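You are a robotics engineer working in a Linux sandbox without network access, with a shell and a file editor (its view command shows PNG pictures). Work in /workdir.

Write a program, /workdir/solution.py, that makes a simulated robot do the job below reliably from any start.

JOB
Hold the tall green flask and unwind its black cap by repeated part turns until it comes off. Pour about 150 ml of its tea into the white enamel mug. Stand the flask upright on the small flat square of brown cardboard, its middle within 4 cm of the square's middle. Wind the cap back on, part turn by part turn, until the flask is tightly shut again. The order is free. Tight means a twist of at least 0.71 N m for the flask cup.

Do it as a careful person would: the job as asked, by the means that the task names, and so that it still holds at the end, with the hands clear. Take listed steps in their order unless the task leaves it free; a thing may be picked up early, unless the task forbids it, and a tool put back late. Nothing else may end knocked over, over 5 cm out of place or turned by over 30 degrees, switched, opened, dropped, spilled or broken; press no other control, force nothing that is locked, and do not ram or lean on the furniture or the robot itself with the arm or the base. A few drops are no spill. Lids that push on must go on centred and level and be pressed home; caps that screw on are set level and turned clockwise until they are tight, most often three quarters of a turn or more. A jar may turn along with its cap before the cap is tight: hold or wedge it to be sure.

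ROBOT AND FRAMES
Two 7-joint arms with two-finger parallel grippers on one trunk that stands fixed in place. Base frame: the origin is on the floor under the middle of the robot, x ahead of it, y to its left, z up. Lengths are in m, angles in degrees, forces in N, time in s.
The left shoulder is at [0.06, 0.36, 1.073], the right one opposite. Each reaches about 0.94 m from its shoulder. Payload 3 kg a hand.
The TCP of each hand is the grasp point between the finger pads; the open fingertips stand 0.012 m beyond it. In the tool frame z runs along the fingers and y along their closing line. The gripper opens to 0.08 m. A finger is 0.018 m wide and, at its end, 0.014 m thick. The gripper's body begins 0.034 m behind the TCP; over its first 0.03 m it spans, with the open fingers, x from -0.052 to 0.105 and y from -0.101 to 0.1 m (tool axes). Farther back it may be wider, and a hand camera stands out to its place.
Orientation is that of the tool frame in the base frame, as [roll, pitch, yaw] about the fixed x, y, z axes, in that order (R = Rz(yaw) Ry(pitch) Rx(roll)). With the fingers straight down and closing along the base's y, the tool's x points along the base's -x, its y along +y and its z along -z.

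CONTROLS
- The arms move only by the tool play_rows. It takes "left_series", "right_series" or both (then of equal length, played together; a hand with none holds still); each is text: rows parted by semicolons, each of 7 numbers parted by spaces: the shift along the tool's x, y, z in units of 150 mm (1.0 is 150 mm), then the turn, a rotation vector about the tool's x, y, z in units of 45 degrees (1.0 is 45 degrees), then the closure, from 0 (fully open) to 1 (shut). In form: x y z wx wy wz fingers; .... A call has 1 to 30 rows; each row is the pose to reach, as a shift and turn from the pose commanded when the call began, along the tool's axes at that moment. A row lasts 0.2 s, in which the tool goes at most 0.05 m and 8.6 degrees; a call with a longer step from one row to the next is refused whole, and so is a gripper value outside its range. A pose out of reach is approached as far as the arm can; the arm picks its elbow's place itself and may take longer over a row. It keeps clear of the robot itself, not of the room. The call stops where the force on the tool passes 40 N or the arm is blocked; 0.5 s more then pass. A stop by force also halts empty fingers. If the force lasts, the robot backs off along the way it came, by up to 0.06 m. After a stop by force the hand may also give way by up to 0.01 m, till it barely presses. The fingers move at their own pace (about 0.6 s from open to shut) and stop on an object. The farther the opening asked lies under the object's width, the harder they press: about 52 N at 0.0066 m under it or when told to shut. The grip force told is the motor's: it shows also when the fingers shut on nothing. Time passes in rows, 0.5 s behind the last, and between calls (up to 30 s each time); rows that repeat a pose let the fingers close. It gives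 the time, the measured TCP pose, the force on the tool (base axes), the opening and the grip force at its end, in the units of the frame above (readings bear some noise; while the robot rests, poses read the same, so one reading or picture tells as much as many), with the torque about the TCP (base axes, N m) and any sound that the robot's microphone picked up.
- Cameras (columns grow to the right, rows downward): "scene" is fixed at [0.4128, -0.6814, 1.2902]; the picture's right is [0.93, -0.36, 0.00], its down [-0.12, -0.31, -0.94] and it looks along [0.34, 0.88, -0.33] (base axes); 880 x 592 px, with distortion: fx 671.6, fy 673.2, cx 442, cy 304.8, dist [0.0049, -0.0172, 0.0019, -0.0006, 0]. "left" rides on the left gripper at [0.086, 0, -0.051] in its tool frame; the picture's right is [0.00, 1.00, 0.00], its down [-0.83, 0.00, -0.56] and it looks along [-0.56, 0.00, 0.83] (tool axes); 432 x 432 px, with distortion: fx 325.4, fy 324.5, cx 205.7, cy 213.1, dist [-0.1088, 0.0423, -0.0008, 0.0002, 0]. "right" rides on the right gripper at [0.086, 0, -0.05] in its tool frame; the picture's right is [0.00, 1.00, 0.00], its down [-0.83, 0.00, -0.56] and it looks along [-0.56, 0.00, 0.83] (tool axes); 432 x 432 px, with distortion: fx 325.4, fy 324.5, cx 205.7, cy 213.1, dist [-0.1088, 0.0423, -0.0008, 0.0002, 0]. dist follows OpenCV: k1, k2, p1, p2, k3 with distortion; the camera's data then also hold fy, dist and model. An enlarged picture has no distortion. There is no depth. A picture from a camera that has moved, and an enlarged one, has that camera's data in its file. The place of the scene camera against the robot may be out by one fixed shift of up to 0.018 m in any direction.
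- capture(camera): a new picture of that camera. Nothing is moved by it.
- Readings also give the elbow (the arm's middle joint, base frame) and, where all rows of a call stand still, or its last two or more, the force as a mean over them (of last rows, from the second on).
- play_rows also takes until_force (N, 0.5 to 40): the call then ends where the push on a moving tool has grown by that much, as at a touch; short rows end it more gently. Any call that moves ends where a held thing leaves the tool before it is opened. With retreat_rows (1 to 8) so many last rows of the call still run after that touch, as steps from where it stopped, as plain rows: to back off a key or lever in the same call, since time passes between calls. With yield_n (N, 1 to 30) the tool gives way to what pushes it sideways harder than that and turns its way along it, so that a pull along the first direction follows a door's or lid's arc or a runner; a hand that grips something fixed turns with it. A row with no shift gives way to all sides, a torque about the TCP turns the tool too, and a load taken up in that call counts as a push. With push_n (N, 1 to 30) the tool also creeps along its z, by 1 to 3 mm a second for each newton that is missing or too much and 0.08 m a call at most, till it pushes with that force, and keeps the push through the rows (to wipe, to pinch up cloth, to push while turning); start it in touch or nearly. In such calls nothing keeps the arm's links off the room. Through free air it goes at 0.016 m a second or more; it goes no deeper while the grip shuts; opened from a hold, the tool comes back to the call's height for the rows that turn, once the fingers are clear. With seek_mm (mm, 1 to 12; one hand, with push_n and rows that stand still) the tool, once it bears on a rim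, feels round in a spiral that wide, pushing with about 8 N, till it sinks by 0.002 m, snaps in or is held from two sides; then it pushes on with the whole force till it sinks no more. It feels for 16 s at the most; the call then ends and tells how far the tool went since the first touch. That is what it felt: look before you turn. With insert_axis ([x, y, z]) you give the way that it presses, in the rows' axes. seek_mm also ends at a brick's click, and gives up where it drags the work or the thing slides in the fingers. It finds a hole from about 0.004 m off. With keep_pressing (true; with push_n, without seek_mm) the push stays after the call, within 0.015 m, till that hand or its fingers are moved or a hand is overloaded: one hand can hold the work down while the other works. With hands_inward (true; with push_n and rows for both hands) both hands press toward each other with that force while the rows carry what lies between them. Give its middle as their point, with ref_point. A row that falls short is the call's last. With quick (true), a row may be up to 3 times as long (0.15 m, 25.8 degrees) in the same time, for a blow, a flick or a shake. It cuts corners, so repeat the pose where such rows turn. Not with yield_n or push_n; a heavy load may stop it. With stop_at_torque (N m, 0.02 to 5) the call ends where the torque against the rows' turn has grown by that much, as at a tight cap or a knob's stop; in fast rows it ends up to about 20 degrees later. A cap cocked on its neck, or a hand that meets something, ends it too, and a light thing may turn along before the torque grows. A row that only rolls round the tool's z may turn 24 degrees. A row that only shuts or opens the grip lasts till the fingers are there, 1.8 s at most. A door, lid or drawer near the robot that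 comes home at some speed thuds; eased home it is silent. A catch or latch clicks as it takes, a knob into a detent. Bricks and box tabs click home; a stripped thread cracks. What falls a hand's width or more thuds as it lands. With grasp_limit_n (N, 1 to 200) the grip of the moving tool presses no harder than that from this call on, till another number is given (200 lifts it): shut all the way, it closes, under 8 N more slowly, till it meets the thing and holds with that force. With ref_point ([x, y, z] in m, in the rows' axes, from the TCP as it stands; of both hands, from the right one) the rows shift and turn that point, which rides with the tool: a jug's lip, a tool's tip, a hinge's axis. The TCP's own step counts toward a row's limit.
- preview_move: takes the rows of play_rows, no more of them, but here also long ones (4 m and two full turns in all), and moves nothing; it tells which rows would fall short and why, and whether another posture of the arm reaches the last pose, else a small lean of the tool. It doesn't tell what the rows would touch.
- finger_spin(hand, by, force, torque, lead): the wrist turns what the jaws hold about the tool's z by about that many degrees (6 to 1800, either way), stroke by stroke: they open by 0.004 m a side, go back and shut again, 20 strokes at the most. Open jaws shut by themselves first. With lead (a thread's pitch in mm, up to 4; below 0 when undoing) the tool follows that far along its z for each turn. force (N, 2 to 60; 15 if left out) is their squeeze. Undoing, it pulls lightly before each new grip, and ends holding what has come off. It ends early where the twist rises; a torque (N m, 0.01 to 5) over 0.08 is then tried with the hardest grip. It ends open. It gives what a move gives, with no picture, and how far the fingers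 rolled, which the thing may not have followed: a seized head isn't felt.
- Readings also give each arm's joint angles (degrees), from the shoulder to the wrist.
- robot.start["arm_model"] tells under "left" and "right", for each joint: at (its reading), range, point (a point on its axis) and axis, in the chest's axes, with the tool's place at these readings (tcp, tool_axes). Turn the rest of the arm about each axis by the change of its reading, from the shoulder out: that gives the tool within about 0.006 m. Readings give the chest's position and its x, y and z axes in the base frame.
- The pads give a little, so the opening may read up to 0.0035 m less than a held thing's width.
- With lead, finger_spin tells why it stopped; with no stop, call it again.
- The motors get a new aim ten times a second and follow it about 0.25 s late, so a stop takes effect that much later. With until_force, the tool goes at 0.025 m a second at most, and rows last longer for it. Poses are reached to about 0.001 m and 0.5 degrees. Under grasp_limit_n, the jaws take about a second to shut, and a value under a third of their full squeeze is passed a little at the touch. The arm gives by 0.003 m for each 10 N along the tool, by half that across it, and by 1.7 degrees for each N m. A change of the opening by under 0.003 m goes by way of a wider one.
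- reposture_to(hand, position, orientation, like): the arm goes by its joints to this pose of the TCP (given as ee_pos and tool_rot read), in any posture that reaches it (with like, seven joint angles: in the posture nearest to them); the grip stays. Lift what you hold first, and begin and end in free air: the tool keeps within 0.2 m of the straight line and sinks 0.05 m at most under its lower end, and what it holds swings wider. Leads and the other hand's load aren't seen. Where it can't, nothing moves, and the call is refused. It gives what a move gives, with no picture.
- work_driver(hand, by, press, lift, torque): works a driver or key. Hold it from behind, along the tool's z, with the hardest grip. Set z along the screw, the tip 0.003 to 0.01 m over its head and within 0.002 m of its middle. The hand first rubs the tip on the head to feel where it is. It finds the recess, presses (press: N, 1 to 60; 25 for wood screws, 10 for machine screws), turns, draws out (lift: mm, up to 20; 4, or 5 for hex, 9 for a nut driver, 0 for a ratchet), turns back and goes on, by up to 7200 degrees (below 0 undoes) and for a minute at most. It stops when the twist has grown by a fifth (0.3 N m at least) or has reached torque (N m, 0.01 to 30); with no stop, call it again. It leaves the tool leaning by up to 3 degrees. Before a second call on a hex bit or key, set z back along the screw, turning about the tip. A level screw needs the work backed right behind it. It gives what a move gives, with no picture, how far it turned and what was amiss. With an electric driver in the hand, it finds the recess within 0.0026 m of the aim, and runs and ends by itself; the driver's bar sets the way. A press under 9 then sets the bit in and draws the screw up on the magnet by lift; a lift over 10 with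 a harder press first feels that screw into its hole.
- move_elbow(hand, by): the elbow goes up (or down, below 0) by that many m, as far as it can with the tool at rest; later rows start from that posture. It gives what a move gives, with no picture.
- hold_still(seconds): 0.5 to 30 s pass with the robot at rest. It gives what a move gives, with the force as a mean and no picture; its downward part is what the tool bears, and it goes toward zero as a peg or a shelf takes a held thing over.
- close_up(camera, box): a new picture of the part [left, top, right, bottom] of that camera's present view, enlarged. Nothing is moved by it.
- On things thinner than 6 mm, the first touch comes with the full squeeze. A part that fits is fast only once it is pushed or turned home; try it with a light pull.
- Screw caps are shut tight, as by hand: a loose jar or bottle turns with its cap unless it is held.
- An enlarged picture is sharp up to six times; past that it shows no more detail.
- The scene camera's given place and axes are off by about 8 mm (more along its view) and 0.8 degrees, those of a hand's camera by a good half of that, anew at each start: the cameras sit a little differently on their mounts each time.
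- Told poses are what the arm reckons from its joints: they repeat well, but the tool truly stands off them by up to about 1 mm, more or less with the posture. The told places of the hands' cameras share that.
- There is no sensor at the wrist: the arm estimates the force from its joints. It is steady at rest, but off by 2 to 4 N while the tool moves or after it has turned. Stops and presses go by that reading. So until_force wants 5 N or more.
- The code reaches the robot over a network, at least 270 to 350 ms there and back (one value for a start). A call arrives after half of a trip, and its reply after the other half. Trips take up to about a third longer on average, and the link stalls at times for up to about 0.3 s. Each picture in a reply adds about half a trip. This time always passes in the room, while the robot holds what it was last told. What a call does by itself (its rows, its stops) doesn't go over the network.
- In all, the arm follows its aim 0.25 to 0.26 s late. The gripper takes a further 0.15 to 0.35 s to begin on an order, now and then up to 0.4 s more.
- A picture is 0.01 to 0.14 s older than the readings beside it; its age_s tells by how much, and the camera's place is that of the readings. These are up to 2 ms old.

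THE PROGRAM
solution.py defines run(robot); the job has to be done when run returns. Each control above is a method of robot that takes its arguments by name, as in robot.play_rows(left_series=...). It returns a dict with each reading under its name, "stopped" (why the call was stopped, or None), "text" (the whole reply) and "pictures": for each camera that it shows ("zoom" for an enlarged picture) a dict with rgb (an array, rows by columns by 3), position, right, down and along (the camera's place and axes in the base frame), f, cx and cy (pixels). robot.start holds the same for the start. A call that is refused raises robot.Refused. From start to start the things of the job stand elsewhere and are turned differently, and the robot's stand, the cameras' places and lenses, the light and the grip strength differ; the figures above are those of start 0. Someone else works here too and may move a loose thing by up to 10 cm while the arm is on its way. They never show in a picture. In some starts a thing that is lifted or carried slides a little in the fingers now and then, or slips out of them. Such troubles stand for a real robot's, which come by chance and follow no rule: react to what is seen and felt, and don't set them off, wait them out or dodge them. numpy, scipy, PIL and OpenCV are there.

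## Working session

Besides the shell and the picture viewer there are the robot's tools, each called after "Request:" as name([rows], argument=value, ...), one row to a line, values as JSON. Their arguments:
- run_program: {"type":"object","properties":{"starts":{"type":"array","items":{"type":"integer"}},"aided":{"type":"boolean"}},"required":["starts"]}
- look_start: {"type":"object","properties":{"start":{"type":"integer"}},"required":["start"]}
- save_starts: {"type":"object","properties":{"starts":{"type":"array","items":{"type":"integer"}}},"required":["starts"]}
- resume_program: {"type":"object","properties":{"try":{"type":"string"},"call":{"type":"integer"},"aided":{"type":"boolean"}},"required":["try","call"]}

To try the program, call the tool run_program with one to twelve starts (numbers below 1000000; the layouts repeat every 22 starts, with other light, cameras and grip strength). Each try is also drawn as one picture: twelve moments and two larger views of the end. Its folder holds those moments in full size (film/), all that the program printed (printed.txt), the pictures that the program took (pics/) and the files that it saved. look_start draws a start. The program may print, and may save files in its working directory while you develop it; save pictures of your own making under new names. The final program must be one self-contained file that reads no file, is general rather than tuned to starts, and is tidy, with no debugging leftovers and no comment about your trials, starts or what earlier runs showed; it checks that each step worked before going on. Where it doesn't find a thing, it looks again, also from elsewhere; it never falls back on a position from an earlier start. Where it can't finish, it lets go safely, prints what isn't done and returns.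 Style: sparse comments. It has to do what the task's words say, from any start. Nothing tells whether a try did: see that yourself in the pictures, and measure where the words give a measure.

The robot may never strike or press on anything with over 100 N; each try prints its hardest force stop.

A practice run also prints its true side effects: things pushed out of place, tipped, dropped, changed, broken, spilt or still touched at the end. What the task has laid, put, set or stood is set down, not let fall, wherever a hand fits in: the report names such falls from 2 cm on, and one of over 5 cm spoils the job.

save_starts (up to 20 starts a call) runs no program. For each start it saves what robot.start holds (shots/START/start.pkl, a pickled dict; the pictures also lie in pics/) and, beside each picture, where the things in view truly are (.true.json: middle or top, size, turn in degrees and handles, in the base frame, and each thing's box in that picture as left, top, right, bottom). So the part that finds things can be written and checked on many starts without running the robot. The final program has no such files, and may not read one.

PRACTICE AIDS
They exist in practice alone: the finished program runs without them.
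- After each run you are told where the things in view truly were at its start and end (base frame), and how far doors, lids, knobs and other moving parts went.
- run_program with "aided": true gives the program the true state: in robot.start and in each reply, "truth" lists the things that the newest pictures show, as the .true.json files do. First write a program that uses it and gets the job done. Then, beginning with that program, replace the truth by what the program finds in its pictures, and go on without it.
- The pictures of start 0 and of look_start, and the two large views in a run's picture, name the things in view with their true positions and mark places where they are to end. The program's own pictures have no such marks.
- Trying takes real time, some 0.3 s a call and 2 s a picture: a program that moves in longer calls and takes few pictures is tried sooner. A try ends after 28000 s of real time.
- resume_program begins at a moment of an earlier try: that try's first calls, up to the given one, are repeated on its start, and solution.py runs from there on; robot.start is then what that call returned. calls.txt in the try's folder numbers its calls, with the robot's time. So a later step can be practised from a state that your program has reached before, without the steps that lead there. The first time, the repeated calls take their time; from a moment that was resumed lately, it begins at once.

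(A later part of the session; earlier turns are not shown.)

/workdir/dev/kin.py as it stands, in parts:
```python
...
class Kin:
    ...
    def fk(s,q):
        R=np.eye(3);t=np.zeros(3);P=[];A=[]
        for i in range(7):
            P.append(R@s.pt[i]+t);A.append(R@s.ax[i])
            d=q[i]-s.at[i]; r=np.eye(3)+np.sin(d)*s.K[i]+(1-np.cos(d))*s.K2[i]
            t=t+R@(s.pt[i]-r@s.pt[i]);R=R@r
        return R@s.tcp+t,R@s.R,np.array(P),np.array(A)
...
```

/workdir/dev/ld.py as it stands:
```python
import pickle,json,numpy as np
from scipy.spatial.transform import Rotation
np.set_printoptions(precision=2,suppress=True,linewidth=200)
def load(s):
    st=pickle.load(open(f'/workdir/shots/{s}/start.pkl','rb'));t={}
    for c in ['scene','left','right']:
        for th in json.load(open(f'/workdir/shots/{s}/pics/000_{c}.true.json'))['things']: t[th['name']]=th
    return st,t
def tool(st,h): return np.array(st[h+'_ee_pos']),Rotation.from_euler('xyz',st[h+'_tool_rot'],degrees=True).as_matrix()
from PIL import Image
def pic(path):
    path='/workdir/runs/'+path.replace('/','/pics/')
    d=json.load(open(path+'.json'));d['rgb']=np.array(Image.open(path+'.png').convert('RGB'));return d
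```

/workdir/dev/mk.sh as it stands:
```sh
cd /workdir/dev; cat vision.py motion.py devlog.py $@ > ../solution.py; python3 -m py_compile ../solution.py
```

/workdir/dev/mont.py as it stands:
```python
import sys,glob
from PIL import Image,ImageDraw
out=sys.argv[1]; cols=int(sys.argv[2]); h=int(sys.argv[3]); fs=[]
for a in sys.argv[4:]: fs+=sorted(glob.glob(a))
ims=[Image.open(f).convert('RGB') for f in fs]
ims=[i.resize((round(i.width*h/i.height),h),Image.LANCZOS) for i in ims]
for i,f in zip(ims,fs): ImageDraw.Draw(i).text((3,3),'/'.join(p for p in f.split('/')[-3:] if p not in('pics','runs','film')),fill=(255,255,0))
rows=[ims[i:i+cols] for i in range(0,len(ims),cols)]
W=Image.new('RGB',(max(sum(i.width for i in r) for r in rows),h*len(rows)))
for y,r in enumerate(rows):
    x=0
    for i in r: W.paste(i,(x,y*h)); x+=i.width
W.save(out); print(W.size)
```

Request:
run_program(starts=[0,11,17], aided=true)

```text
start 0: the program ran to its end; ended at 5 s after 1 calls; force stops 0; side effects: none; picture: runs/011_start0/film.png
truly, at the start (base frame, m): vacuum flask middle [0.843, 0.012, 0.926], turned -85.0 degrees; enamel mug middle [0.863, -0.085, 0.841], turned 0.0 degrees; cardboard scrap middle [0.708, -0.076, 0.802], turned -62.0 degrees; flask cup middle [0.843, 0.012, 1.032], turned -85.0 degrees
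truly, at the end (base frame, m): vacuum flask middle [0.843, 0.012, 0.926], turned -85.0 degrees; enamel mug middle [0.863, -0.085, 0.841], turned 0.0 degrees; cardboard scrap middle [0.708, -0.076, 0.802], turned -62.0 degrees; flask cup middle [0.843, 0.012, 1.032], turned -85.0 degrees; grey tongue panel middle [0.749, -0.19, 0.801], its own corners [[0.82, -0.216, 0.801], [0.82, -0.164, 0.801], [0.691, -0.156, 0.801], [0.691, -0.224, 0.801]], 100% lying open; grey tongue panel middle [0.75, -0.285, 0.801], its own corners [[0.822, -0.304, 0.801], [0.817, -0.252, 0.801], [0.688, -0.258, 0.801], [0.695, -0.325, 0.801]], 100% lying open; lot card middle [0.91, -0.15, 0.8], turned -90.0 degrees

start 11: the program ran to its end; ended at 5 s after 1 calls; force stops 0; side effects: none; picture: runs/011_start11/film.png
truly, at the start (base frame, m): vacuum flask middle [0.557, -0.5, 0.926], turned 99.0 degrees; enamel mug middle [0.48, -0.599, 0.841], turned -45.0 degrees; cardboard scrap middle [0.448, -0.393, 0.802], turned 156.0 degrees; flask cup middle [0.557, -0.5, 1.032], turned 99.0 degrees
truly, at the end (base frame, m): vacuum flask middle [0.557, -0.5, 0.926], turned 99.0 degrees; enamel mug middle [0.48, -0.599, 0.841], turned -45.0 degrees; cardboard scrap middle [0.448, -0.393, 0.802], turned 156.0 degrees; flask cup middle [0.557, -0.5, 1.032], turned 99.0 degrees; lot card middle [0.467, -0.679, 0.8], turned -135.0 degrees

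start 17: the program ran to its end; ended at 5 s after 1 calls; force stops 0; side effects: none; picture: runs/011_start17/film.png
truly, at the start (base frame, m): vacuum flask middle [0.661, -0.12, 0.926], turned 168.0 degrees; enamel mug middle [0.813, -0.135, 0.841], turned 0.0 degrees; cardboard scrap middle [0.87, 0.007, 0.802], turned 171.0 degrees; flask cup middle [0.661, -0.12, 1.032], turned 168.0 degrees
truly, at the end (base frame, m): vacuum flask middle [0.661, -0.12, 0.926], turned 168.0 degrees; enamel mug middle [0.813, -0.135, 0.841], turned 0.0 degrees; cardboard scrap middle [0.87, 0.007, 0.802], turned 171.0 degrees; flask cup middle [0.661, -0.12, 1.032], turned 168.0 degrees; grey tongue panel middle [0.7, -0.335, 0.801], its own corners [[0.772, -0.354, 0.801], [0.767, -0.302, 0.801], [0.638, -0.308, 0.801], [0.645, -0.375, 0.801]], 100% lying open; grey tongue panel middle [0.699, -0.24, 0.801], its own corners [[0.77, -0.266, 0.801], [0.77, -0.214, 0.801], [0.641, -0.206, 0.801], [0.641, -0.274, 0.801]], 100% lying open; grey tongue panel middle [0.7, -0.43, 0.801], its own corners [[0.774, -0.441, 0.801], [0.763, -0.39, 0.801], [0.635, -0.41, 0.801], [0.649, -0.475, 0.801]], 100% lying open; lot card middle [0.86, -0.2, 0.8], turned -90.0 degrees
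```

```bash
ls /workdir/runs
```

```text
003_start1
004_start1
005_start1
006_start1
007_start1
008_start1
009_start1
010_start1
011_start0
011_start11
011_start17
```

```bash
cd /workdir; for r in runs/011*; do cut -c1-300 $r/printed.txt; done; python3 dev/mont.py pics/a.png 3 432 runs/011*/pics/002_right.png
```

```text
      TRUE vacuum flask [0.843, 0.012, 0.926] -85.0 0 
      TRUE enamel mug [0.863, -0.085, 0.841] 0.0 1 
      TRUE cardboard scrap [0.708, -0.076, 0.802] -62.0 0 
      TRUE flask cup [0.843, 0.012, 1.032] -85.0 0 
## STEP survey None None None
## STEP uncap [0.84 0.01 0.8 ] [ 0.85  -0.084  0.879] [ 0.704 -0.076  0.804]
1 repostu  R t4.4 [0.7043,-0.1327,1.1366] [109.8,-69.8,140.9] F[-2.5,1.8,1.8] T[-0.27,-0.22,-0.36] gap 0.0799 0 q[-25,15,35,112,96,57,34]
      STOPPED stopped (right hand): the arm was blocked (forearm on something outside); the commanded pose is now the measured one
      TEXT the right forearm leant on something, up to 18 N | stops so far: 1 | stopped (right hand): the arm was blocked (forearm on something outside); the commanded pose is now the measured one
Traceback (most recent call last):
  File "solution.py", line 757, in run
    try: _run(Logged(robot))
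         ~~~~^^^^^^^^^^^^^^^
  File "solution.py", line 712, in run
    step()
    ~~~~^^
  File "solution.py", line 551, in uncap
    self.grasp_flask()
    ~~~~~~~~~~~~~~~~^^
  File "solution.py", line 468, in grasp_flask
    right.read(self.robot.reposture_to(hand="right", position=tcp.tolist(),
               ~~~~~~~~~~~~~~~~~~~~~~~^^^^^^^^^^^^^^^^^^^^^^^^^^^^^^^^^^^^^
  File "solution.py", line 751, in call
    s.truth(r)
    ~~~~~~~^^^
  File "solution.py", line 725, in truth
    v = (t['centre'], t['yaw'], t['tilt'])
                      ~^^^^^^^
KeyError: 'yaw'

                                                                                                                                                                                                                                                                                                            
      TRUE vacuum flask [0.557, -0.5, 0.926] 99.0 0 
      TRUE enamel mug [0.48, -0.599, 0.841] -45.0 1 
      TRUE cardboard scrap [0.448, -0.393, 0.802] 156.0 0 
      TRUE flask cup [0.557, -0.5, 1.032] 99.0 0 
## STEP survey None None None
## STEP uncap [ 0.56 -0.5   0.8 ] [ 0.47  -0.588  0.879] [ 0.448 -0.394  0.804]
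1 repostu  R t4.7 [0.3667,-0.5718,1.1094] [-68.9,-90.0,-90.6] F[-4.4,-1.6,-4.4] T[0.05,-0.03,-0.12] gap 0.0800 0 q[-67,-29,-1,165,91,88,44]
Traceback (most recent call last):
  File "solution.py", line 757, in run
    try: _run(Logged(robot))
         ~~~~^^^^^^^^^^^^^^^
  File "solution.py", line 712, in run
    step()
    ~~~~^^
  File "solution.py", line 551, in uncap
    self.grasp_flask()
    ~~~~~~~~~~~~~~~~^^
  File "solution.py", line 468, in grasp_flask
    right.read(self.robot.reposture_to(hand="right", position=tcp.tolist(),
               ~~~~~~~~~~~~~~~~~~~~~~~^^^^^^^^^^^^^^^^^^^^^^^^^^^^^^^^^^^^^
  File "solution.py", line 751, in call
    s.truth(r)
    ~~~~~~~^^^
  File "solution.py", line 725, in truth
    v = (t['centre'], t['yaw'], t['tilt'])
                      ~^^^^^^^
KeyError: 'yaw'

                                                                                                                                                                                                                                                                                                            
      TRUE vacuum flask [0.661, -0.12, 0.926] 168.0 0 
      TRUE enamel mug [0.813, -0.135, 0.841] 0.0 1 
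      TRUE cardboard scrap [0.87, 0.007, 0.802] 171.0 0 
      TRUE flask cup [0.661, -0.12, 1.032] 168.0 0 
## STEP survey None None None
## STEP uncap [ 0.67 -0.13  0.8 ] [ 0.794 -0.138  0.879] [0.864 0.002 0.804]
1 repostu  R t4.8 [0.553,-0.2996,1.1097] [67.0,-90.0,168.4] F[-2.0,0.6,-0.1] T[0.3,-0.11,-0.04] gap 0.0799 0 q[-15,-12,2,149,106,76,41]
Traceback (most recent call last):
  File "solution.py", line 757, in run
    try: _run(Logged(robot))
         ~~~~^^^^^^^^^^^^^^^
  File "solution.py", line 712, in run
    step()
    ~~~~^^
  File "solution.py", line 551, in uncap
    self.grasp_flask()
    ~~~~~~~~~~~~~~~~^^
  File "solution.py", line 468, in grasp_flask
    right.read(self.robot.reposture_to(hand="right", position=tcp.tolist(),
               ~~~~~~~~~~~~~~~~~~~~~~~^^^^^^^^^^^^^^^^^^^^^^^^^^^^^^^^^^^^^
  File "solution.py", line 751, in call
    s.truth(r)
    ~~~~~~~^^^
  File "solution.py", line 725, in truth
    v = (t['centre'], t['yaw'], t['tilt'])
                      ~^^^^^^^
KeyError: 'yaw'

                                                                                                                                                                                                                                                                                                            Traceback (most recent call last):
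  File "/workdir/dev/mont.py", line 9, in <module>
    W=Image.new('RGB',(max(sum(i.width for i in r) for r in rows),h*len(rows)))
                       ~~~^^^^^^^^^^^^^^^^^^^^^^^^^^^^^^^^^^^^^^^
ValueError: max() iterable argument is empty
```

View /workdir/pics/a.png

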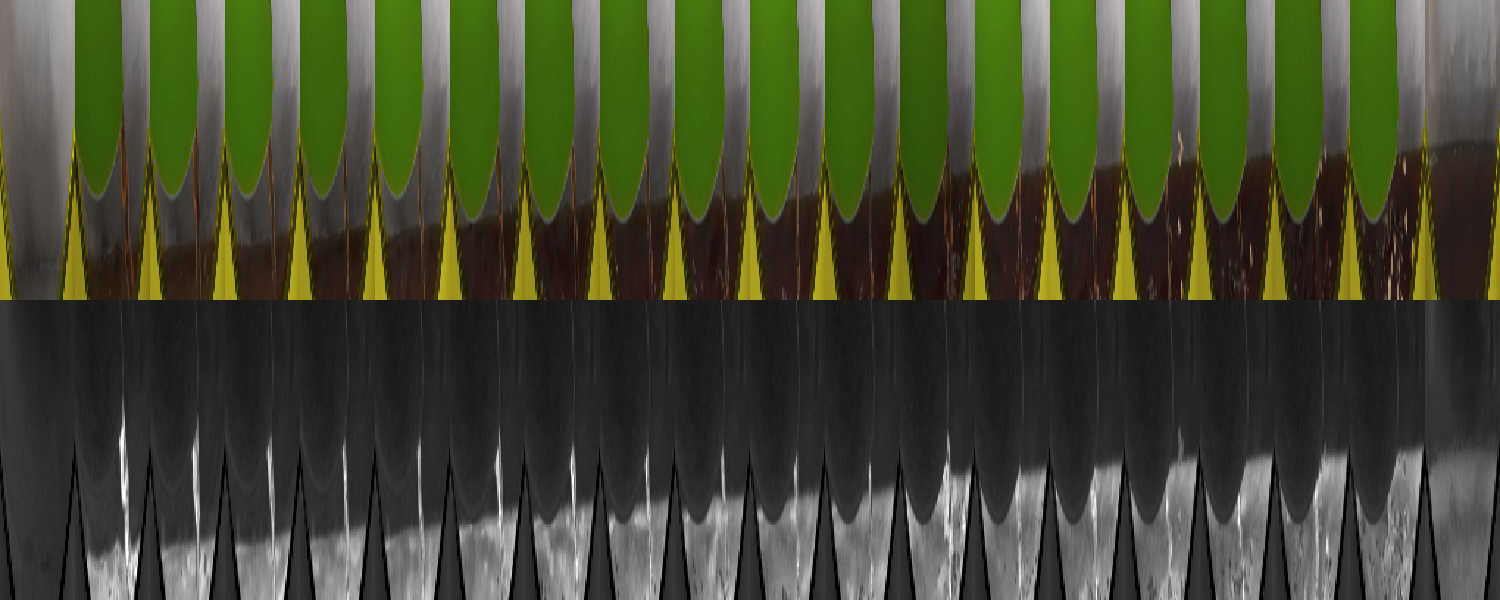

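View /workdir/runs/011_start0/film.png

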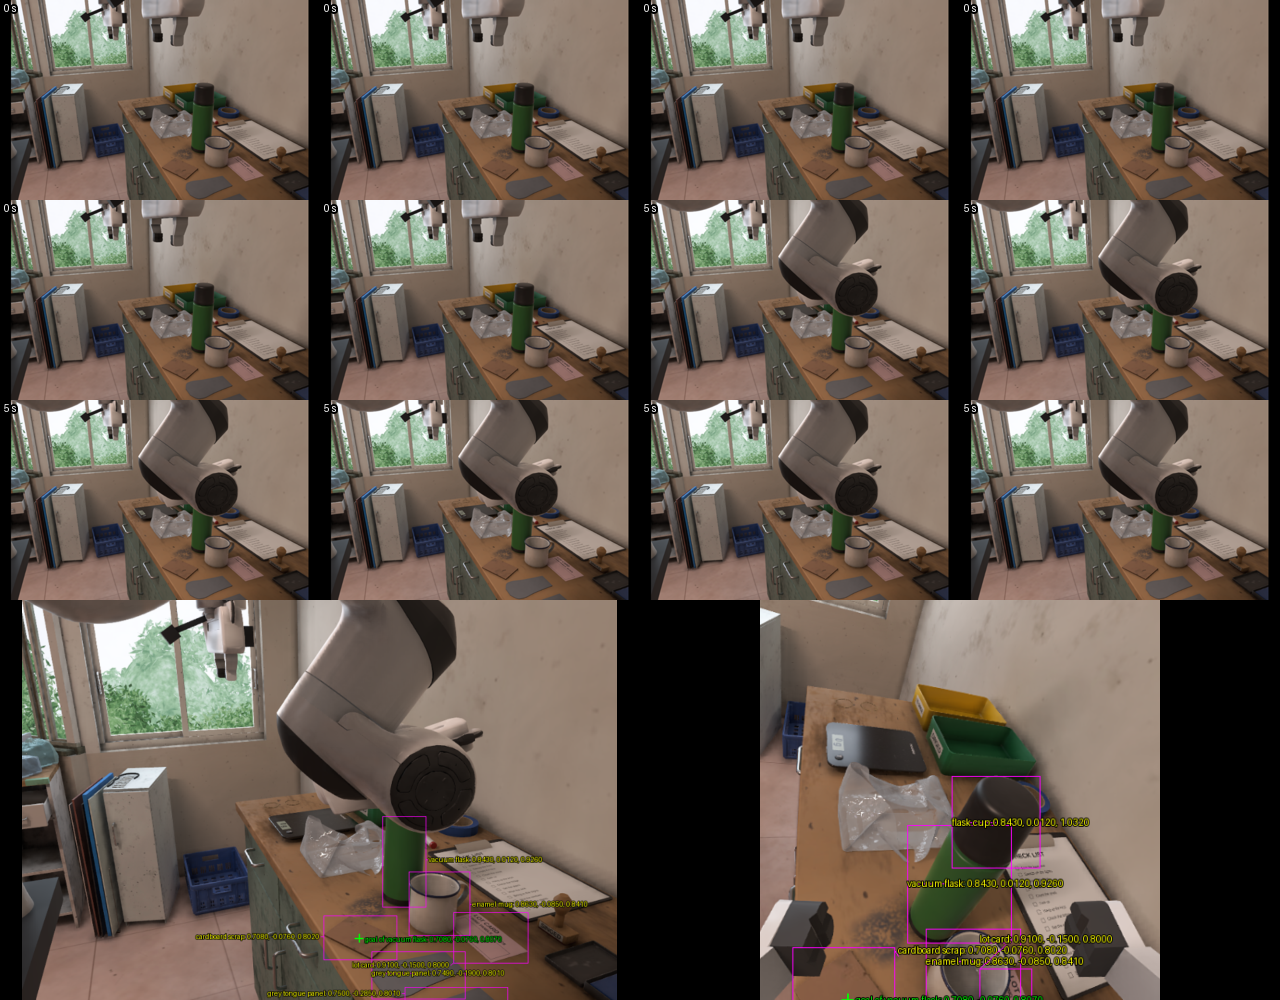

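```bash
cd /workdir/dev; sed -i "s/v = (t\['centre'\], t\['yaw'\], t\['tilt'\])/if 'yaw' not in t: continue\n            v = (t['centre'], t['yaw'], t.get('tilt'))/" devlog.py; python3 - <<'E'
from kin import *
from ld import *
st,t=load(0)
k=Kin(st['arm_model']['right'],np.array(st['chest position']))
np.set_printoptions(precision=3)
for q in([-25,15,35,112,96,57,34],[-67,-29,-1,165,91,88,44],[-15,-12,2,149,106,76,41]):
    p,R,P,A=k.fk(np.radians(q));print(p,P[3:].round(3).tolist())
print(st['arm_model']['right']['range'])
print(st['pictures']['scene']['position'])
E
ls ../runs/011_start0 ../runs/011_start0/film; cat ../runs/011_start0/calls.txt
```

```text
[ 0.707 -0.139  1.139] [[0.213, -0.379, 1.361], [0.569, -0.3, 1.214], [0.569, -0.3, 1.214], [0.671, -0.232, 1.15]]
[ 0.367 -0.574  1.106] [[0.027, -0.286, 1.389], [0.152, -0.587, 1.17], [0.152, -0.587, 1.17], [0.273, -0.608, 1.107]]
[ 0.553 -0.297  1.108] [[0.075, -0.361, 1.399], [0.389, -0.435, 1.175], [0.389, -0.435, 1.175], [0.497, -0.379, 1.108]]
[[-164.0, 164.0], [-99.0, 99.0], [-164.0, 164.0], [6.0, 174.0], [-164.0, 164.0], [-33.0, 179.0], [-209.0, 119.0]]
[ 0.413 -0.681  1.29 ]
../runs/011_start0:
calls.txt
film
film.png
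pics
printed.txt
solution.py

../runs/011_start0/film:
00_0s.png
01_0s.png
02_0s.png
03_0s.png
04_0s.png
05_0s.png
06_5s.png
07_5s.png
08_5s.png
09_5s.png
10_5s.png
11_5s.png
1 4.4 s reposture_to
```

```bash
cd /workdir; python3 dev/mont.py pics/a.png 2 520 shots/4/pics/000_scene.png shots/38/pics/000_scene.png shots/22/pics/000_scene.png runs/011_start0/film/11_5s.png
```

```text
(1605, 1040)
```

View /workdir/pics/a.png

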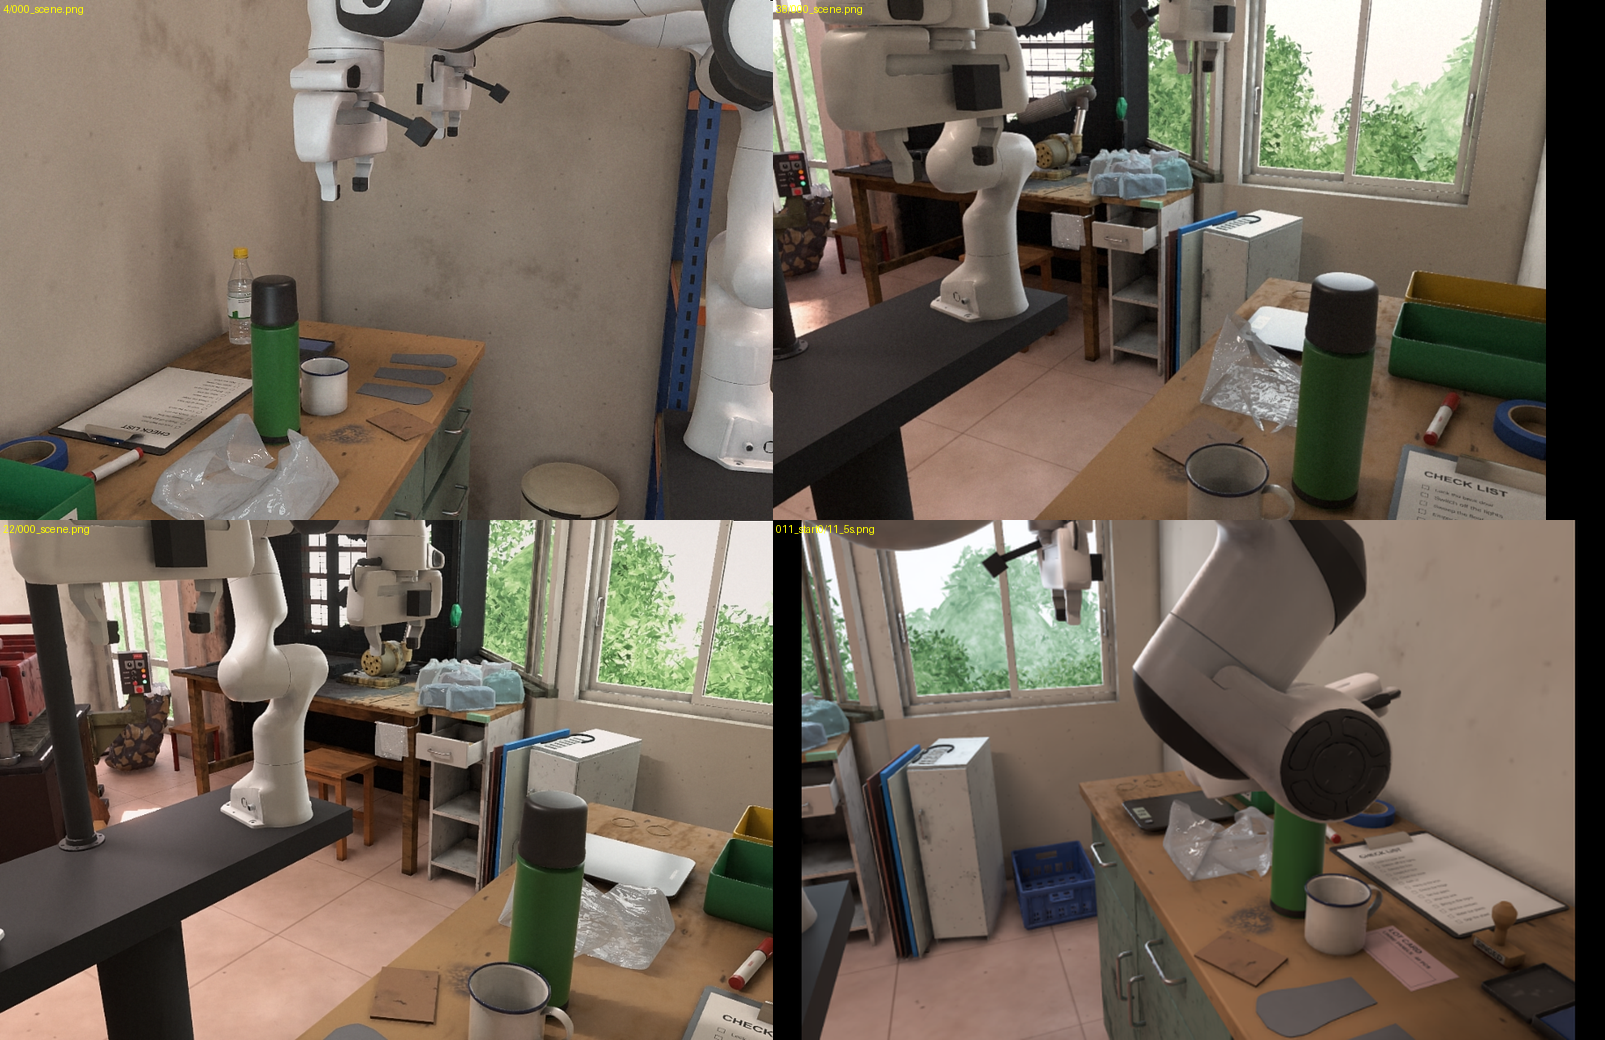

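```bash
cd /workdir/dev; sh mk.sh
```

```text
(no output)
```

Request:
run_program(starts=[0,11,17], aided=true)

```text
start 0: the program ran to its end; ended at 6 s after 2 calls; force stops 0; side effects: none; picture: runs/012_start0/film.png
truly, at the start (base frame, m): vacuum flask middle [0.843, 0.012, 0.926], turned -85.0 degrees; enamel mug middle [0.863, -0.085, 0.841], turned 0.0 degrees; cardboard scrap middle [0.708, -0.076, 0.802], turned -62.0 degrees; flask cup middle [0.843, 0.012, 1.032], turned -85.0 degrees
truly, at the end (base frame, m): vacuum flask middle [0.843, 0.012, 0.926], turned -85.0 degrees; enamel mug middle [0.863, -0.085, 0.841], turned 0.0 degrees; cardboard scrap middle [0.708, -0.076, 0.802], turned -62.0 degrees; flask cup middle [0.843, 0.012, 1.032], turned -85.0 degrees; grey tongue panel middle [0.749, -0.19, 0.801], its own corners [[0.82, -0.216, 0.801], [0.82, -0.164, 0.801], [0.691, -0.156, 0.801], [0.691, -0.224, 0.801]], 100% lying open; grey tongue panel middle [0.75, -0.285, 0.801], its own corners [[0.822, -0.304, 0.801], [0.817, -0.252, 0.801], [0.688, -0.258, 0.801], [0.695, -0.325, 0.801]], 100% lying open; lot card middle [0.91, -0.15, 0.8], turned -90.0 degrees

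start 11: the program ran to its end; ended at 63 s after 31 calls; force stops 0; side effects: flask/cap on the floor; flask is still touched; picture: runs/012_start11/film.png
truly, at the start (base frame, m): vacuum flask middle [0.557, -0.5, 0.926], turned 99.0 degrees; enamel mug middle [0.48, -0.599, 0.841], turned -45.0 degrees; cardboard scrap middle [0.448, -0.393, 0.802], turned 156.0 degrees; flask cup middle [0.557, -0.5, 1.032], turned 99.0 degrees
truly, at the end (base frame, m): vacuum flask middle [0.438, -0.368, 0.935], turned 136.0 degrees; enamel mug middle [0.48, -0.599, 0.841], turned -45.0 degrees; cardboard scrap middle [0.449, -0.393, 0.802], turned 156.0 degrees; open plastic bag middle [0.667, -0.36, 0.824]; middle top drawer middle [0.583, -0.455, 0.664], slid to 0.0 (shut 0.0, open 0.33); lot card middle [0.467, -0.679, 0.8], turned -135.0 degrees; kitchen scale middle [0.806, -0.198, 0.809], turned -135.0 degrees
truly, parts that move: middle top drawer slides from 0 (shut) to 330 (open) mm: 0 at the start, 0 to 0 on the way, 0 at the end; kitchen scale tare button slides from 0 (shut) to 2 (open) mm: -0 at the start, -0 to -0 on the way, -0 at the end

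start 17: the program ran to its end; ended at 138 s after 79 calls; force stops 0; side effects: flask is still touched; flask/cap is still touched; picture: runs/012_start17/film.png
truly, at the start (base frame, m): vacuum flask middle [0.661, -0.12, 0.926], turned 168.0 degrees; enamel mug middle [0.813, -0.135, 0.841], turned 0.0 degrees; cardboard scrap middle [0.87, 0.007, 0.802], turned 171.0 degrees; flask cup middle [0.661, -0.12, 1.032], turned 168.0 degrees
truly, at the end (base frame, m): vacuum flask middle [0.656, -0.108, 0.93], turned 160.0 degrees; enamel mug middle [0.813, -0.135, 0.841], turned 0.0 degrees; cardboard scrap middle [0.87, 0.007, 0.802], turned 171.0 degrees; flask cup middle [0.642, -0.097, 1.087], turned -73.0 degrees; grey tongue panel middle [0.699, -0.24, 0.801], its own corners [[0.77, -0.266, 0.801], [0.77, -0.214, 0.801], [0.641, -0.206, 0.801], [0.641, -0.274, 0.801]], 100% lying open; grey tongue panel middle [0.7, -0.335, 0.801], its own corners [[0.772, -0.354, 0.801], [0.767, -0.302, 0.801], [0.638, -0.308, 0.801], [0.645, -0.375, 0.801]], 100% lying open; lot card middle [0.86, -0.2, 0.8], turned -90.0 degrees; open plastic bag middle [0.777, 0.167, 0.824]; grey tongue panel middle [0.7, -0.43, 0.801], its own corners [[0.774, -0.441, 0.801], [0.763, -0.39, 0.801], [0.635, -0.41, 0.801], [0.649, -0.475, 0.801]], 100% lying open; middle top drawer middle [0.784, 0.04, 0.664], slid to 0.0 (shut 0.0, open 0.33); rubber stamp middle [0.98, -0.245, 0.839], turned -90.0 degrees; ink pad middle [0.96, -0.36, 0.808], turned 0.0 degrees
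truly, parts that move: right top drawer slides from 0 (shut) to 330 (open) mm: 0 at the start, 0 to 0 on the way, 0 at the end; middle top drawer slides from 0 (shut) to 330 (open) mm: 0 at the start, 0 to 0 on the way, 0 at the end; kitchen scale tare button slides from 0 (shut) to 2 (open) mm: -0 at the start, -0 to -0 on the way, -0 at the end
```

```bash
cd /workdir; cut -c1-250 runs/012_start0/printed.txt
```

```text
      TRUE vacuum flask [0.843, 0.012, 0.926] -85.0 0 
      TRUE enamel mug [0.863, -0.085, 0.841] 0.0 1 
      TRUE cardboard scrap [0.708, -0.076, 0.802] -62.0 0 
      TRUE flask cup [0.843, 0.012, 1.032] -85.0 0 
## STEP survey None None None
## STEP uncap [0.84 0.01 0.8 ] [ 0.85  -0.084  0.879] [ 0.704 -0.076  0.804]
1 repostu  R t4.1 [0.7025,-0.1322,1.1377] [110.6,-69.0,140.9] F[-1.9,2.2,2.5] T[-0.29,-0.14,-0.25] gap 0.0799 0 q[-25,15,36,112,94,57,34]
      STOPPED stopped (right hand): the arm was blocked (forearm on something outside); the commanded pose is now the measured one
      TEXT the right forearm leant on something, up to 22 N | stops so far: 1 | stopped (right hand): the arm was blocked (forearm on something outside); the commanded pose is now the measured one
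      TRUE lot card [0.91, -0.15, 0.8] -90.0 0 
2 play_ro  R t5.7 [0.707,-0.135,1.1341] [107.0,-74.7,140.2] F[-1.3,0.6,2.6] T[-0.34,-0.2,-0.03] gap 0.0799 0 q[-25,15,36,113,100,56,35]
      STOPPED stopped in row 3 (right hand): the arm was blocked (forearm on something outside); the commanded pose is now the measured one
      TEXT the right forearm leant on something, up to 52 N | hardest press of base, trunk or arm so far: 51 N | stops so far: 2 | stopped in row 3 (right hand): the arm was blocked (forearm on something outside); the commanded pose is now the measur
Traceback (most recent call last):
  File "solution.py", line 758, in run
    try: _run(Logged(robot))
         ~~~~^^^^^^^^^^^^^^^
  File "solution.py", line 712, in run
    step()
    ~~~~^^
  File "solution.py", line 551, in uncap
    self.grasp_flask()
    ~~~~~~~~~~~~~~~~^^
  File "solution.py", line 474, in grasp_flask
    right.move(behind(*stages[stage]))
    ~~~~~~~~~~^^^^^^^^^^^^^^^^^^^^^^^^
  File "solution.py", line 388, in move
    raise Setback(f"the {self.name} arm stopped short ({self.stopped or 'out of reach'})")
<run_path>.Setback: the right arm stopped short (stopped in row 3 (right hand): the arm was blocked (forearm on something outside); the commanded pose is now the measured one)

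                                                                                                                                                                                                                                                          
```

```bash
cd /workdir; cut -c1-250 runs/012_start11/printed.txt | grep -v '^ *$' | grep -v 'File\|~~'
```

```text
      TRUE vacuum flask [0.557, -0.5, 0.926] 99.0 0 
      TRUE enamel mug [0.48, -0.599, 0.841] -45.0 1 
      TRUE cardboard scrap [0.448, -0.393, 0.802] 156.0 0 
      TRUE flask cup [0.557, -0.5, 1.032] 99.0 0 
## STEP survey None None None
## STEP uncap [ 0.56 -0.5   0.8 ] [ 0.47  -0.588  0.879] [ 0.448 -0.394  0.804]
1 repostu  R t4.0 [0.3669,-0.5724,1.11] [-58.0,-89.9,-101.4] F[-4.9,-0.8,-5.0] T[-0.09,-0.01,-0.22] gap 0.0800 0 q[-66,-29,-2,165,91,88,45]
      TRUE lot card [0.467, -0.679, 0.8] -135.0 0 
      TRUE rubber stamp [0.52, -0.795, 0.839] -135.0 0 
      TRUE ink pad [0.424, -0.863, 0.808] -45.0 0 
2 capture {'camera': 'right'}
## flask 0 [ 0.565 -0.495  0.8  ] [ 0.5578 -0.4999  0.8   ]
3 play_ro  R t6.2 [0.4305,-0.548,0.9894] [16.8,-90.0,-176.1] F[-5.0,-2.2,-5.2] T[0.02,-0.04,-0.06] gap 0.0800 0 q[-58,-4,4,161,104,85,22]
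      TRUE clipboard [0.729, -0.714, 0.809] -45.0 0 
4 capture {'camera': 'right'}
## flask 1 [ 0.5628 -0.4949  0.8   ] [ 0.5551 -0.501   0.8   ]
5 play_ro  R t8.1 [0.4984,-0.5228,0.9512] [64.5,-90.0,136.8] F[-4.7,-1.9,-4.0] T[0.07,0.09,-0.2] gap 0.0800 0 q[-52,8,9,154,115,81,16]
      TRUE marker pen [0.849, -0.495, 0.809] 35.0 0 
6 capture {'camera': 'right'}
## flask 2 [ 0.5651 -0.496   0.8   ] [ 0.5547 -0.5014  0.8   ]
7 play_ro  R t10.4 [0.5494,-0.5041,0.949] [115.2,-90.0,86.0] F[-5.1,-2.1,-5.3] T[0.03,-0.07,-0.12] gap 0.0800 0 q[-47,11,13,149,122,77,15]
      TRUE kitchen scale [0.806, -0.198, 0.809] -135.0 0 
      TRUE masking tape [0.948, -0.565, 0.812] -45.0 0 
8 play_ro  R t12.1 [0.5492,-0.5039,0.9492] [95.0,-90.0,106.2] F[-3.6,-1.6,-5.3] T[0.09,-0.02,-0.07] gap 0.0715 63 q[-47,11,13,149,122,77,15]
9 play_ro  R t14.8 [0.4441,-0.3991,0.9644] [-57.0,-90.0,-66.2] F[-4.1,-1.5,-12.2] T[0.21,0.23,-0.39] gap 0.0715 61 q[-48,5,10,156,85,91,20]
      TRUE vacuum flask [0.449, -0.392, 0.942] 135.0 0 inhand [-22.4   0.2   8.6]
      TRUE flask cup [0.449, -0.392, 1.047] 135.0 0 
10 play_ro {'until_force': 6} R t17.2 [0.4455,-0.3997,0.9533] [156.8,-90.0,79.9] F[-0.8,2.1,-4.5] T[-0.03,-0.06,-0.18] gap 0.0715 62 q[-48,7,10,155,85,91,18]
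      STOPPED stopped in row 8 (right hand): the force on the tool changed by as much as was asked; the commanded pose now lies on the row's line, as far along as the tool got
      TEXT stopped in row 8 (right hand): the force on the tool changed by as much as was asked; the commanded pose now lies on the row's line, as far along as the tool got
      TRUE vacuum flask [0.45, -0.392, 0.93] 135.0 0 inhand [-23.3  -0.5   8.9]
      TRUE cardboard scrap [0.449, -0.393, 0.802] 156.0 0 
      TRUE flask cup [0.45, -0.393, 1.036] 135.0 0 
## lean 12
11 play_ro  R t18.6 [0.4305,-0.3718,0.9586] [121.8,-78.1,115.6] F[0.1,-0.3,-7.6] T[0.19,0.02,-0.09] gap 0.0715 62 q[-46,-2,12,161,87,85,11]
      TRUE vacuum flask [0.437, -0.369, 0.935] 136.0 12 inhand [-23.2  -0.2   8.4]
      TRUE flask cup [0.428, -0.35, 1.038] 136.0 12 
12 capture {'camera': 'right'}
13 play_ro  L t24.4 [0.4196,-0.3364,1.1206] [168.4,-1.7,17.4] F[-5.8,-4.0,-3.2] T[0.27,-0.8,0.06] gap 0.0800 0 q[46,42,29,56,-20,74,-92] | R F[-0.3,0.4,-6.9] T[0.03,0.11,-0.11] 0.0715
      TRUE vacuum flask [0.438, -0.369, 0.935] 136.0 12 inhand [-23.1   0.5   8.9]
      TRUE flask cup [0.428, -0.349, 1.038] 136.0 12 
14 capture {'camera': 'left'}
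15 play_ro {'until_force': 10} L t28.5 [0.4252,-0.3491,1.0512] [168.3,-1.6,17.6] F[2.0,1.0,0.9] T[-0.04,0.2,-0.05] gap 0.0800 0 q[46,46,28,60,-22,66,-91] | R F[0.3,-0.1,-6.5] T[0.01,0.07,0.04] 0.0715
16 play_ro {'grasp_limit_n': 200} L t30.4 [0.4249,-0.3486,1.0511] [168.3,-1.9,17.8] F[1.2,2.9,1.0] T[-0.12,0.21,-0.2] gap 0.0730 61 q[46,46,28,60,-22,66,-91] | R F[0.5,-1.4,-6.1] T[0.31,0.05,0.01] 0.0715
      TRUE flask cup [0.428, -0.35, 1.038] 136.0 12 inhand [ 2.1 -0.4 13.4]
17 capture {'camera': 'left'}
18 play_ro  L t33.5 [0.4254,-0.3486,1.0521] [175.6,11.5,97.2] F[6.2,1.5,2.5] T[-0.03,0.29,-0.08] gap 0.0730 62 q[53,44,16,61,-13,64,-14] | R F[-1.8,0.6,-6.3] T[-0.01,-0.01,-0.06] 0.0715
      TRUE vacuum flask [0.437, -0.369, 0.935] 136.0 12 inhand [-22.9   0.2   8.4]
      TRUE flask cup [0.427, -0.349, 1.039] -145.0 12 inhand [ 2.   0.5 13. ]
19 play_ro  L t34.7 [0.4256,-0.3483,1.0535] [175.7,11.4,97.3] F[6.6,-0.2,-5.5] T[-0.33,0.1,-0.09] gap 0.0730 62 q[53,44,16,61,-13,64,-14] | R F[-3.6,2.6,-0.5] T[0.1,0.04,-0.09] 0.0715
      TRUE vacuum flask [0.437, -0.368, 0.936] 136.0 12 inhand [-22.9  -0.1   8.7]
      TRUE flask cup [0.427, -0.349, 1.04] -145.0 12 inhand [ 1.8  0.3 13.5]
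## pull 0.0014
20 play_ro  L t39.0 [0.4255,-0.3486,1.0529] [175.7,11.5,97.5] F[4.5,3.7,2.7] T[-0.21,0.01,-0.13] gap 0.0728 62 q[53,44,16,61,-13,64,-14] | R F[-2.0,-0.5,-8.0] T[0.37,0.15,-0.06] 0.0715
      TRUE vacuum flask [0.437, -0.369, 0.935] 136.0 12 inhand [-22.9   0.3   8.6]
      TRUE flask cup [0.427, -0.349, 1.04] -64.0 12 inhand [ 2.   0.5 12.8]
21 play_ro  L t40.2 [0.4255,-0.3479,1.0544] [175.7,11.6,97.5] F[7.1,0.0,-5.9] T[-0.42,0.17,-0.08] gap 0.0728 62 q[53,43,16,61,-13,64,-14] | R F[-5.0,3.8,0.0] T[0.28,0.01,-0.12] 0.0715
      TRUE vacuum flask [0.437, -0.368, 0.936] 136.0 12 inhand [-23.2  -0.    8.6]
      TRUE flask cup [0.427, -0.349, 1.041] -64.0 12 inhand [ 1.4  0.3 13.4]
## pull 0.0016
22 play_ro  L t44.5 [0.4254,-0.3482,1.0546] [175.6,11.7,97.5] F[5.9,2.4,2.7] T[0.05,-0.09,-0.07] gap 0.0723 62 q[53,43,16,61,-13,64,-14] | R F[-2.7,-0.4,-8.7] T[0.07,0.19,-0.03] 0.0715
      TRUE vacuum flask [0.437, -0.369, 0.935] 136.0 12 inhand [-23.3   0.1   9. ]
      TRUE flask cup [0.427, -0.35, 1.041] 16.0 12 inhand [ 0.8  0.3 13.8]
23 play_ro  L t45.7 [0.4261,-0.3478,1.0554] [175.6,11.5,97.5] F[6.8,0.9,-5.4] T[-0.27,0.06,-0.12] gap 0.0723 62 q[53,43,16,61,-13,65,-14] | R F[-2.9,1.1,-2.1] T[0.23,0.08,0.07] 0.0715
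      TRUE vacuum flask [0.437, -0.369, 0.936] 136.0 12 inhand [-23.2   0.2   8.3]
      TRUE flask cup [0.427, -0.349, 1.042] 16.0 12 inhand [ 1.4 -0.3 13.4]
## pull 0.0008
24 play_ro  L t50.0 [0.4255,-0.3488,1.055] [175.5,11.4,97.2] F[4.1,2.3,2.7] T[0.24,-0.06,-0.08] gap 0.0715 61 q[53,44,16,61,-13,65,-14] | R F[-1.4,-1.4,-9.2] T[-0.11,0.38,-0.21] 0.0715
      TRUE vacuum flask [0.437, -0.369, 0.934] 136.0 12 inhand [-23.6  -0.3   8.6]
      TRUE flask cup [0.427, -0.35, 1.041] 95.0 12 inhand [ 1.4  0.2 14.1]
25 play_ro  L t51.2 [0.4252,-0.3478,1.0565] [175.5,11.4,97.3] F[6.9,2.6,-4.8] T[-0.45,0.14,-0.05] gap 0.0715 62 q[53,43,16,61,-13,65,-14] | R F[-3.7,1.6,-1.6] T[0.36,0.04,-0.04] 0.0715
      TRUE vacuum flask [0.437, -0.368, 0.936] 136.0 12 inhand [-23.1  -0.3   8.8]
      TRUE flask cup [0.427, -0.349, 1.043] 96.0 12 inhand [ 1.3  0.6 13.6]
## pull 0.0017
26 play_ro  L t55.2 [0.4248,-0.3478,1.0558] [175.8,11.7,97.2] F[3.6,2.1,-0.2] T[-0.12,0.23,-0.03] gap 0.0715 62 q[53,43,16,62,-13,64,-14] | R F[-1.0,0.7,-8.0] T[0.01,-0.02,-0.13] 0.0715
      TRUE vacuum flask [0.437, -0.368, 0.935] 136.0 12 inhand [-22.9  -0.7   9. ]
      TRUE flask cup [0.426, -0.35, 1.043] 176.0 11 inhand [ 0.3 -0.  13. ]
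27 play_ro  L t56.5 [0.4247,-0.3473,1.0604] [176.0,11.6,97.0] F[2.6,2.6,0.0] T[-0.06,0.23,-0.11] gap 0.0715 62 q[53,43,17,61,-12,65,-15] | R F[-1.0,0.4,-5.4] T[-0.04,0.05,-0.08] 0.0715
      TRUE vacuum flask [0.438, -0.369, 0.935] 136.0 12 inhand [-23.2   0.4   8.7]
      TRUE flask cup [0.426, -0.349, 1.047] 176.0 11 inhand [ 0.9  0.1 13.5]
## pull 0.0046
28 play_ro {'until_force': 15} L t59.8 [0.4187,-0.3356,1.1206] [176.0,11.7,97.5] F[1.5,-1.0,1.6] T[0.13,0.27,0.07] gap 0.0715 62 q[53,40,17,58,-12,71,-15] | R F[-0.4,0.3,-5.0] T[-0.14,0.11,-0.11] 0.0715
      TRUE vacuum flask [0.438, -0.368, 0.935] 136.0 12 inhand [-22.9  -0.2   9.3]
      TRUE flask cup [0.42, -0.338, 1.107] 176.0 11 inhand [ 0.3  0.  13.9]
29 capture {'camera': 'right'}
30 capture {'camera': 'left'}
31 play_ro  L t62.9 [0.3821,-0.2643,1.1608] [175.8,11.4,97.5] F[0.5,-1.0,1.2] T[0.04,0.19,0.06] gap 0.0000 47 q[47,20,19,83,-8,66,-15] | R F[0.0,0.6,-6.6] T[0.1,0.04,-0.12] 0.0715
      STOPPED stopped in row 3 (left hand): the held thing left the tool; the commanded pose is now the measured one
      TEXT heard: thud | stopped in row 3 (left hand): the held thing left the tool; the commanded pose is now the measured one
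Traceback (most recent call last):
<run_path>.Setback: the left arm stopped short (stopped in row 3 (left hand): the held thing left the tool; the commanded pose is now the measured one)
```

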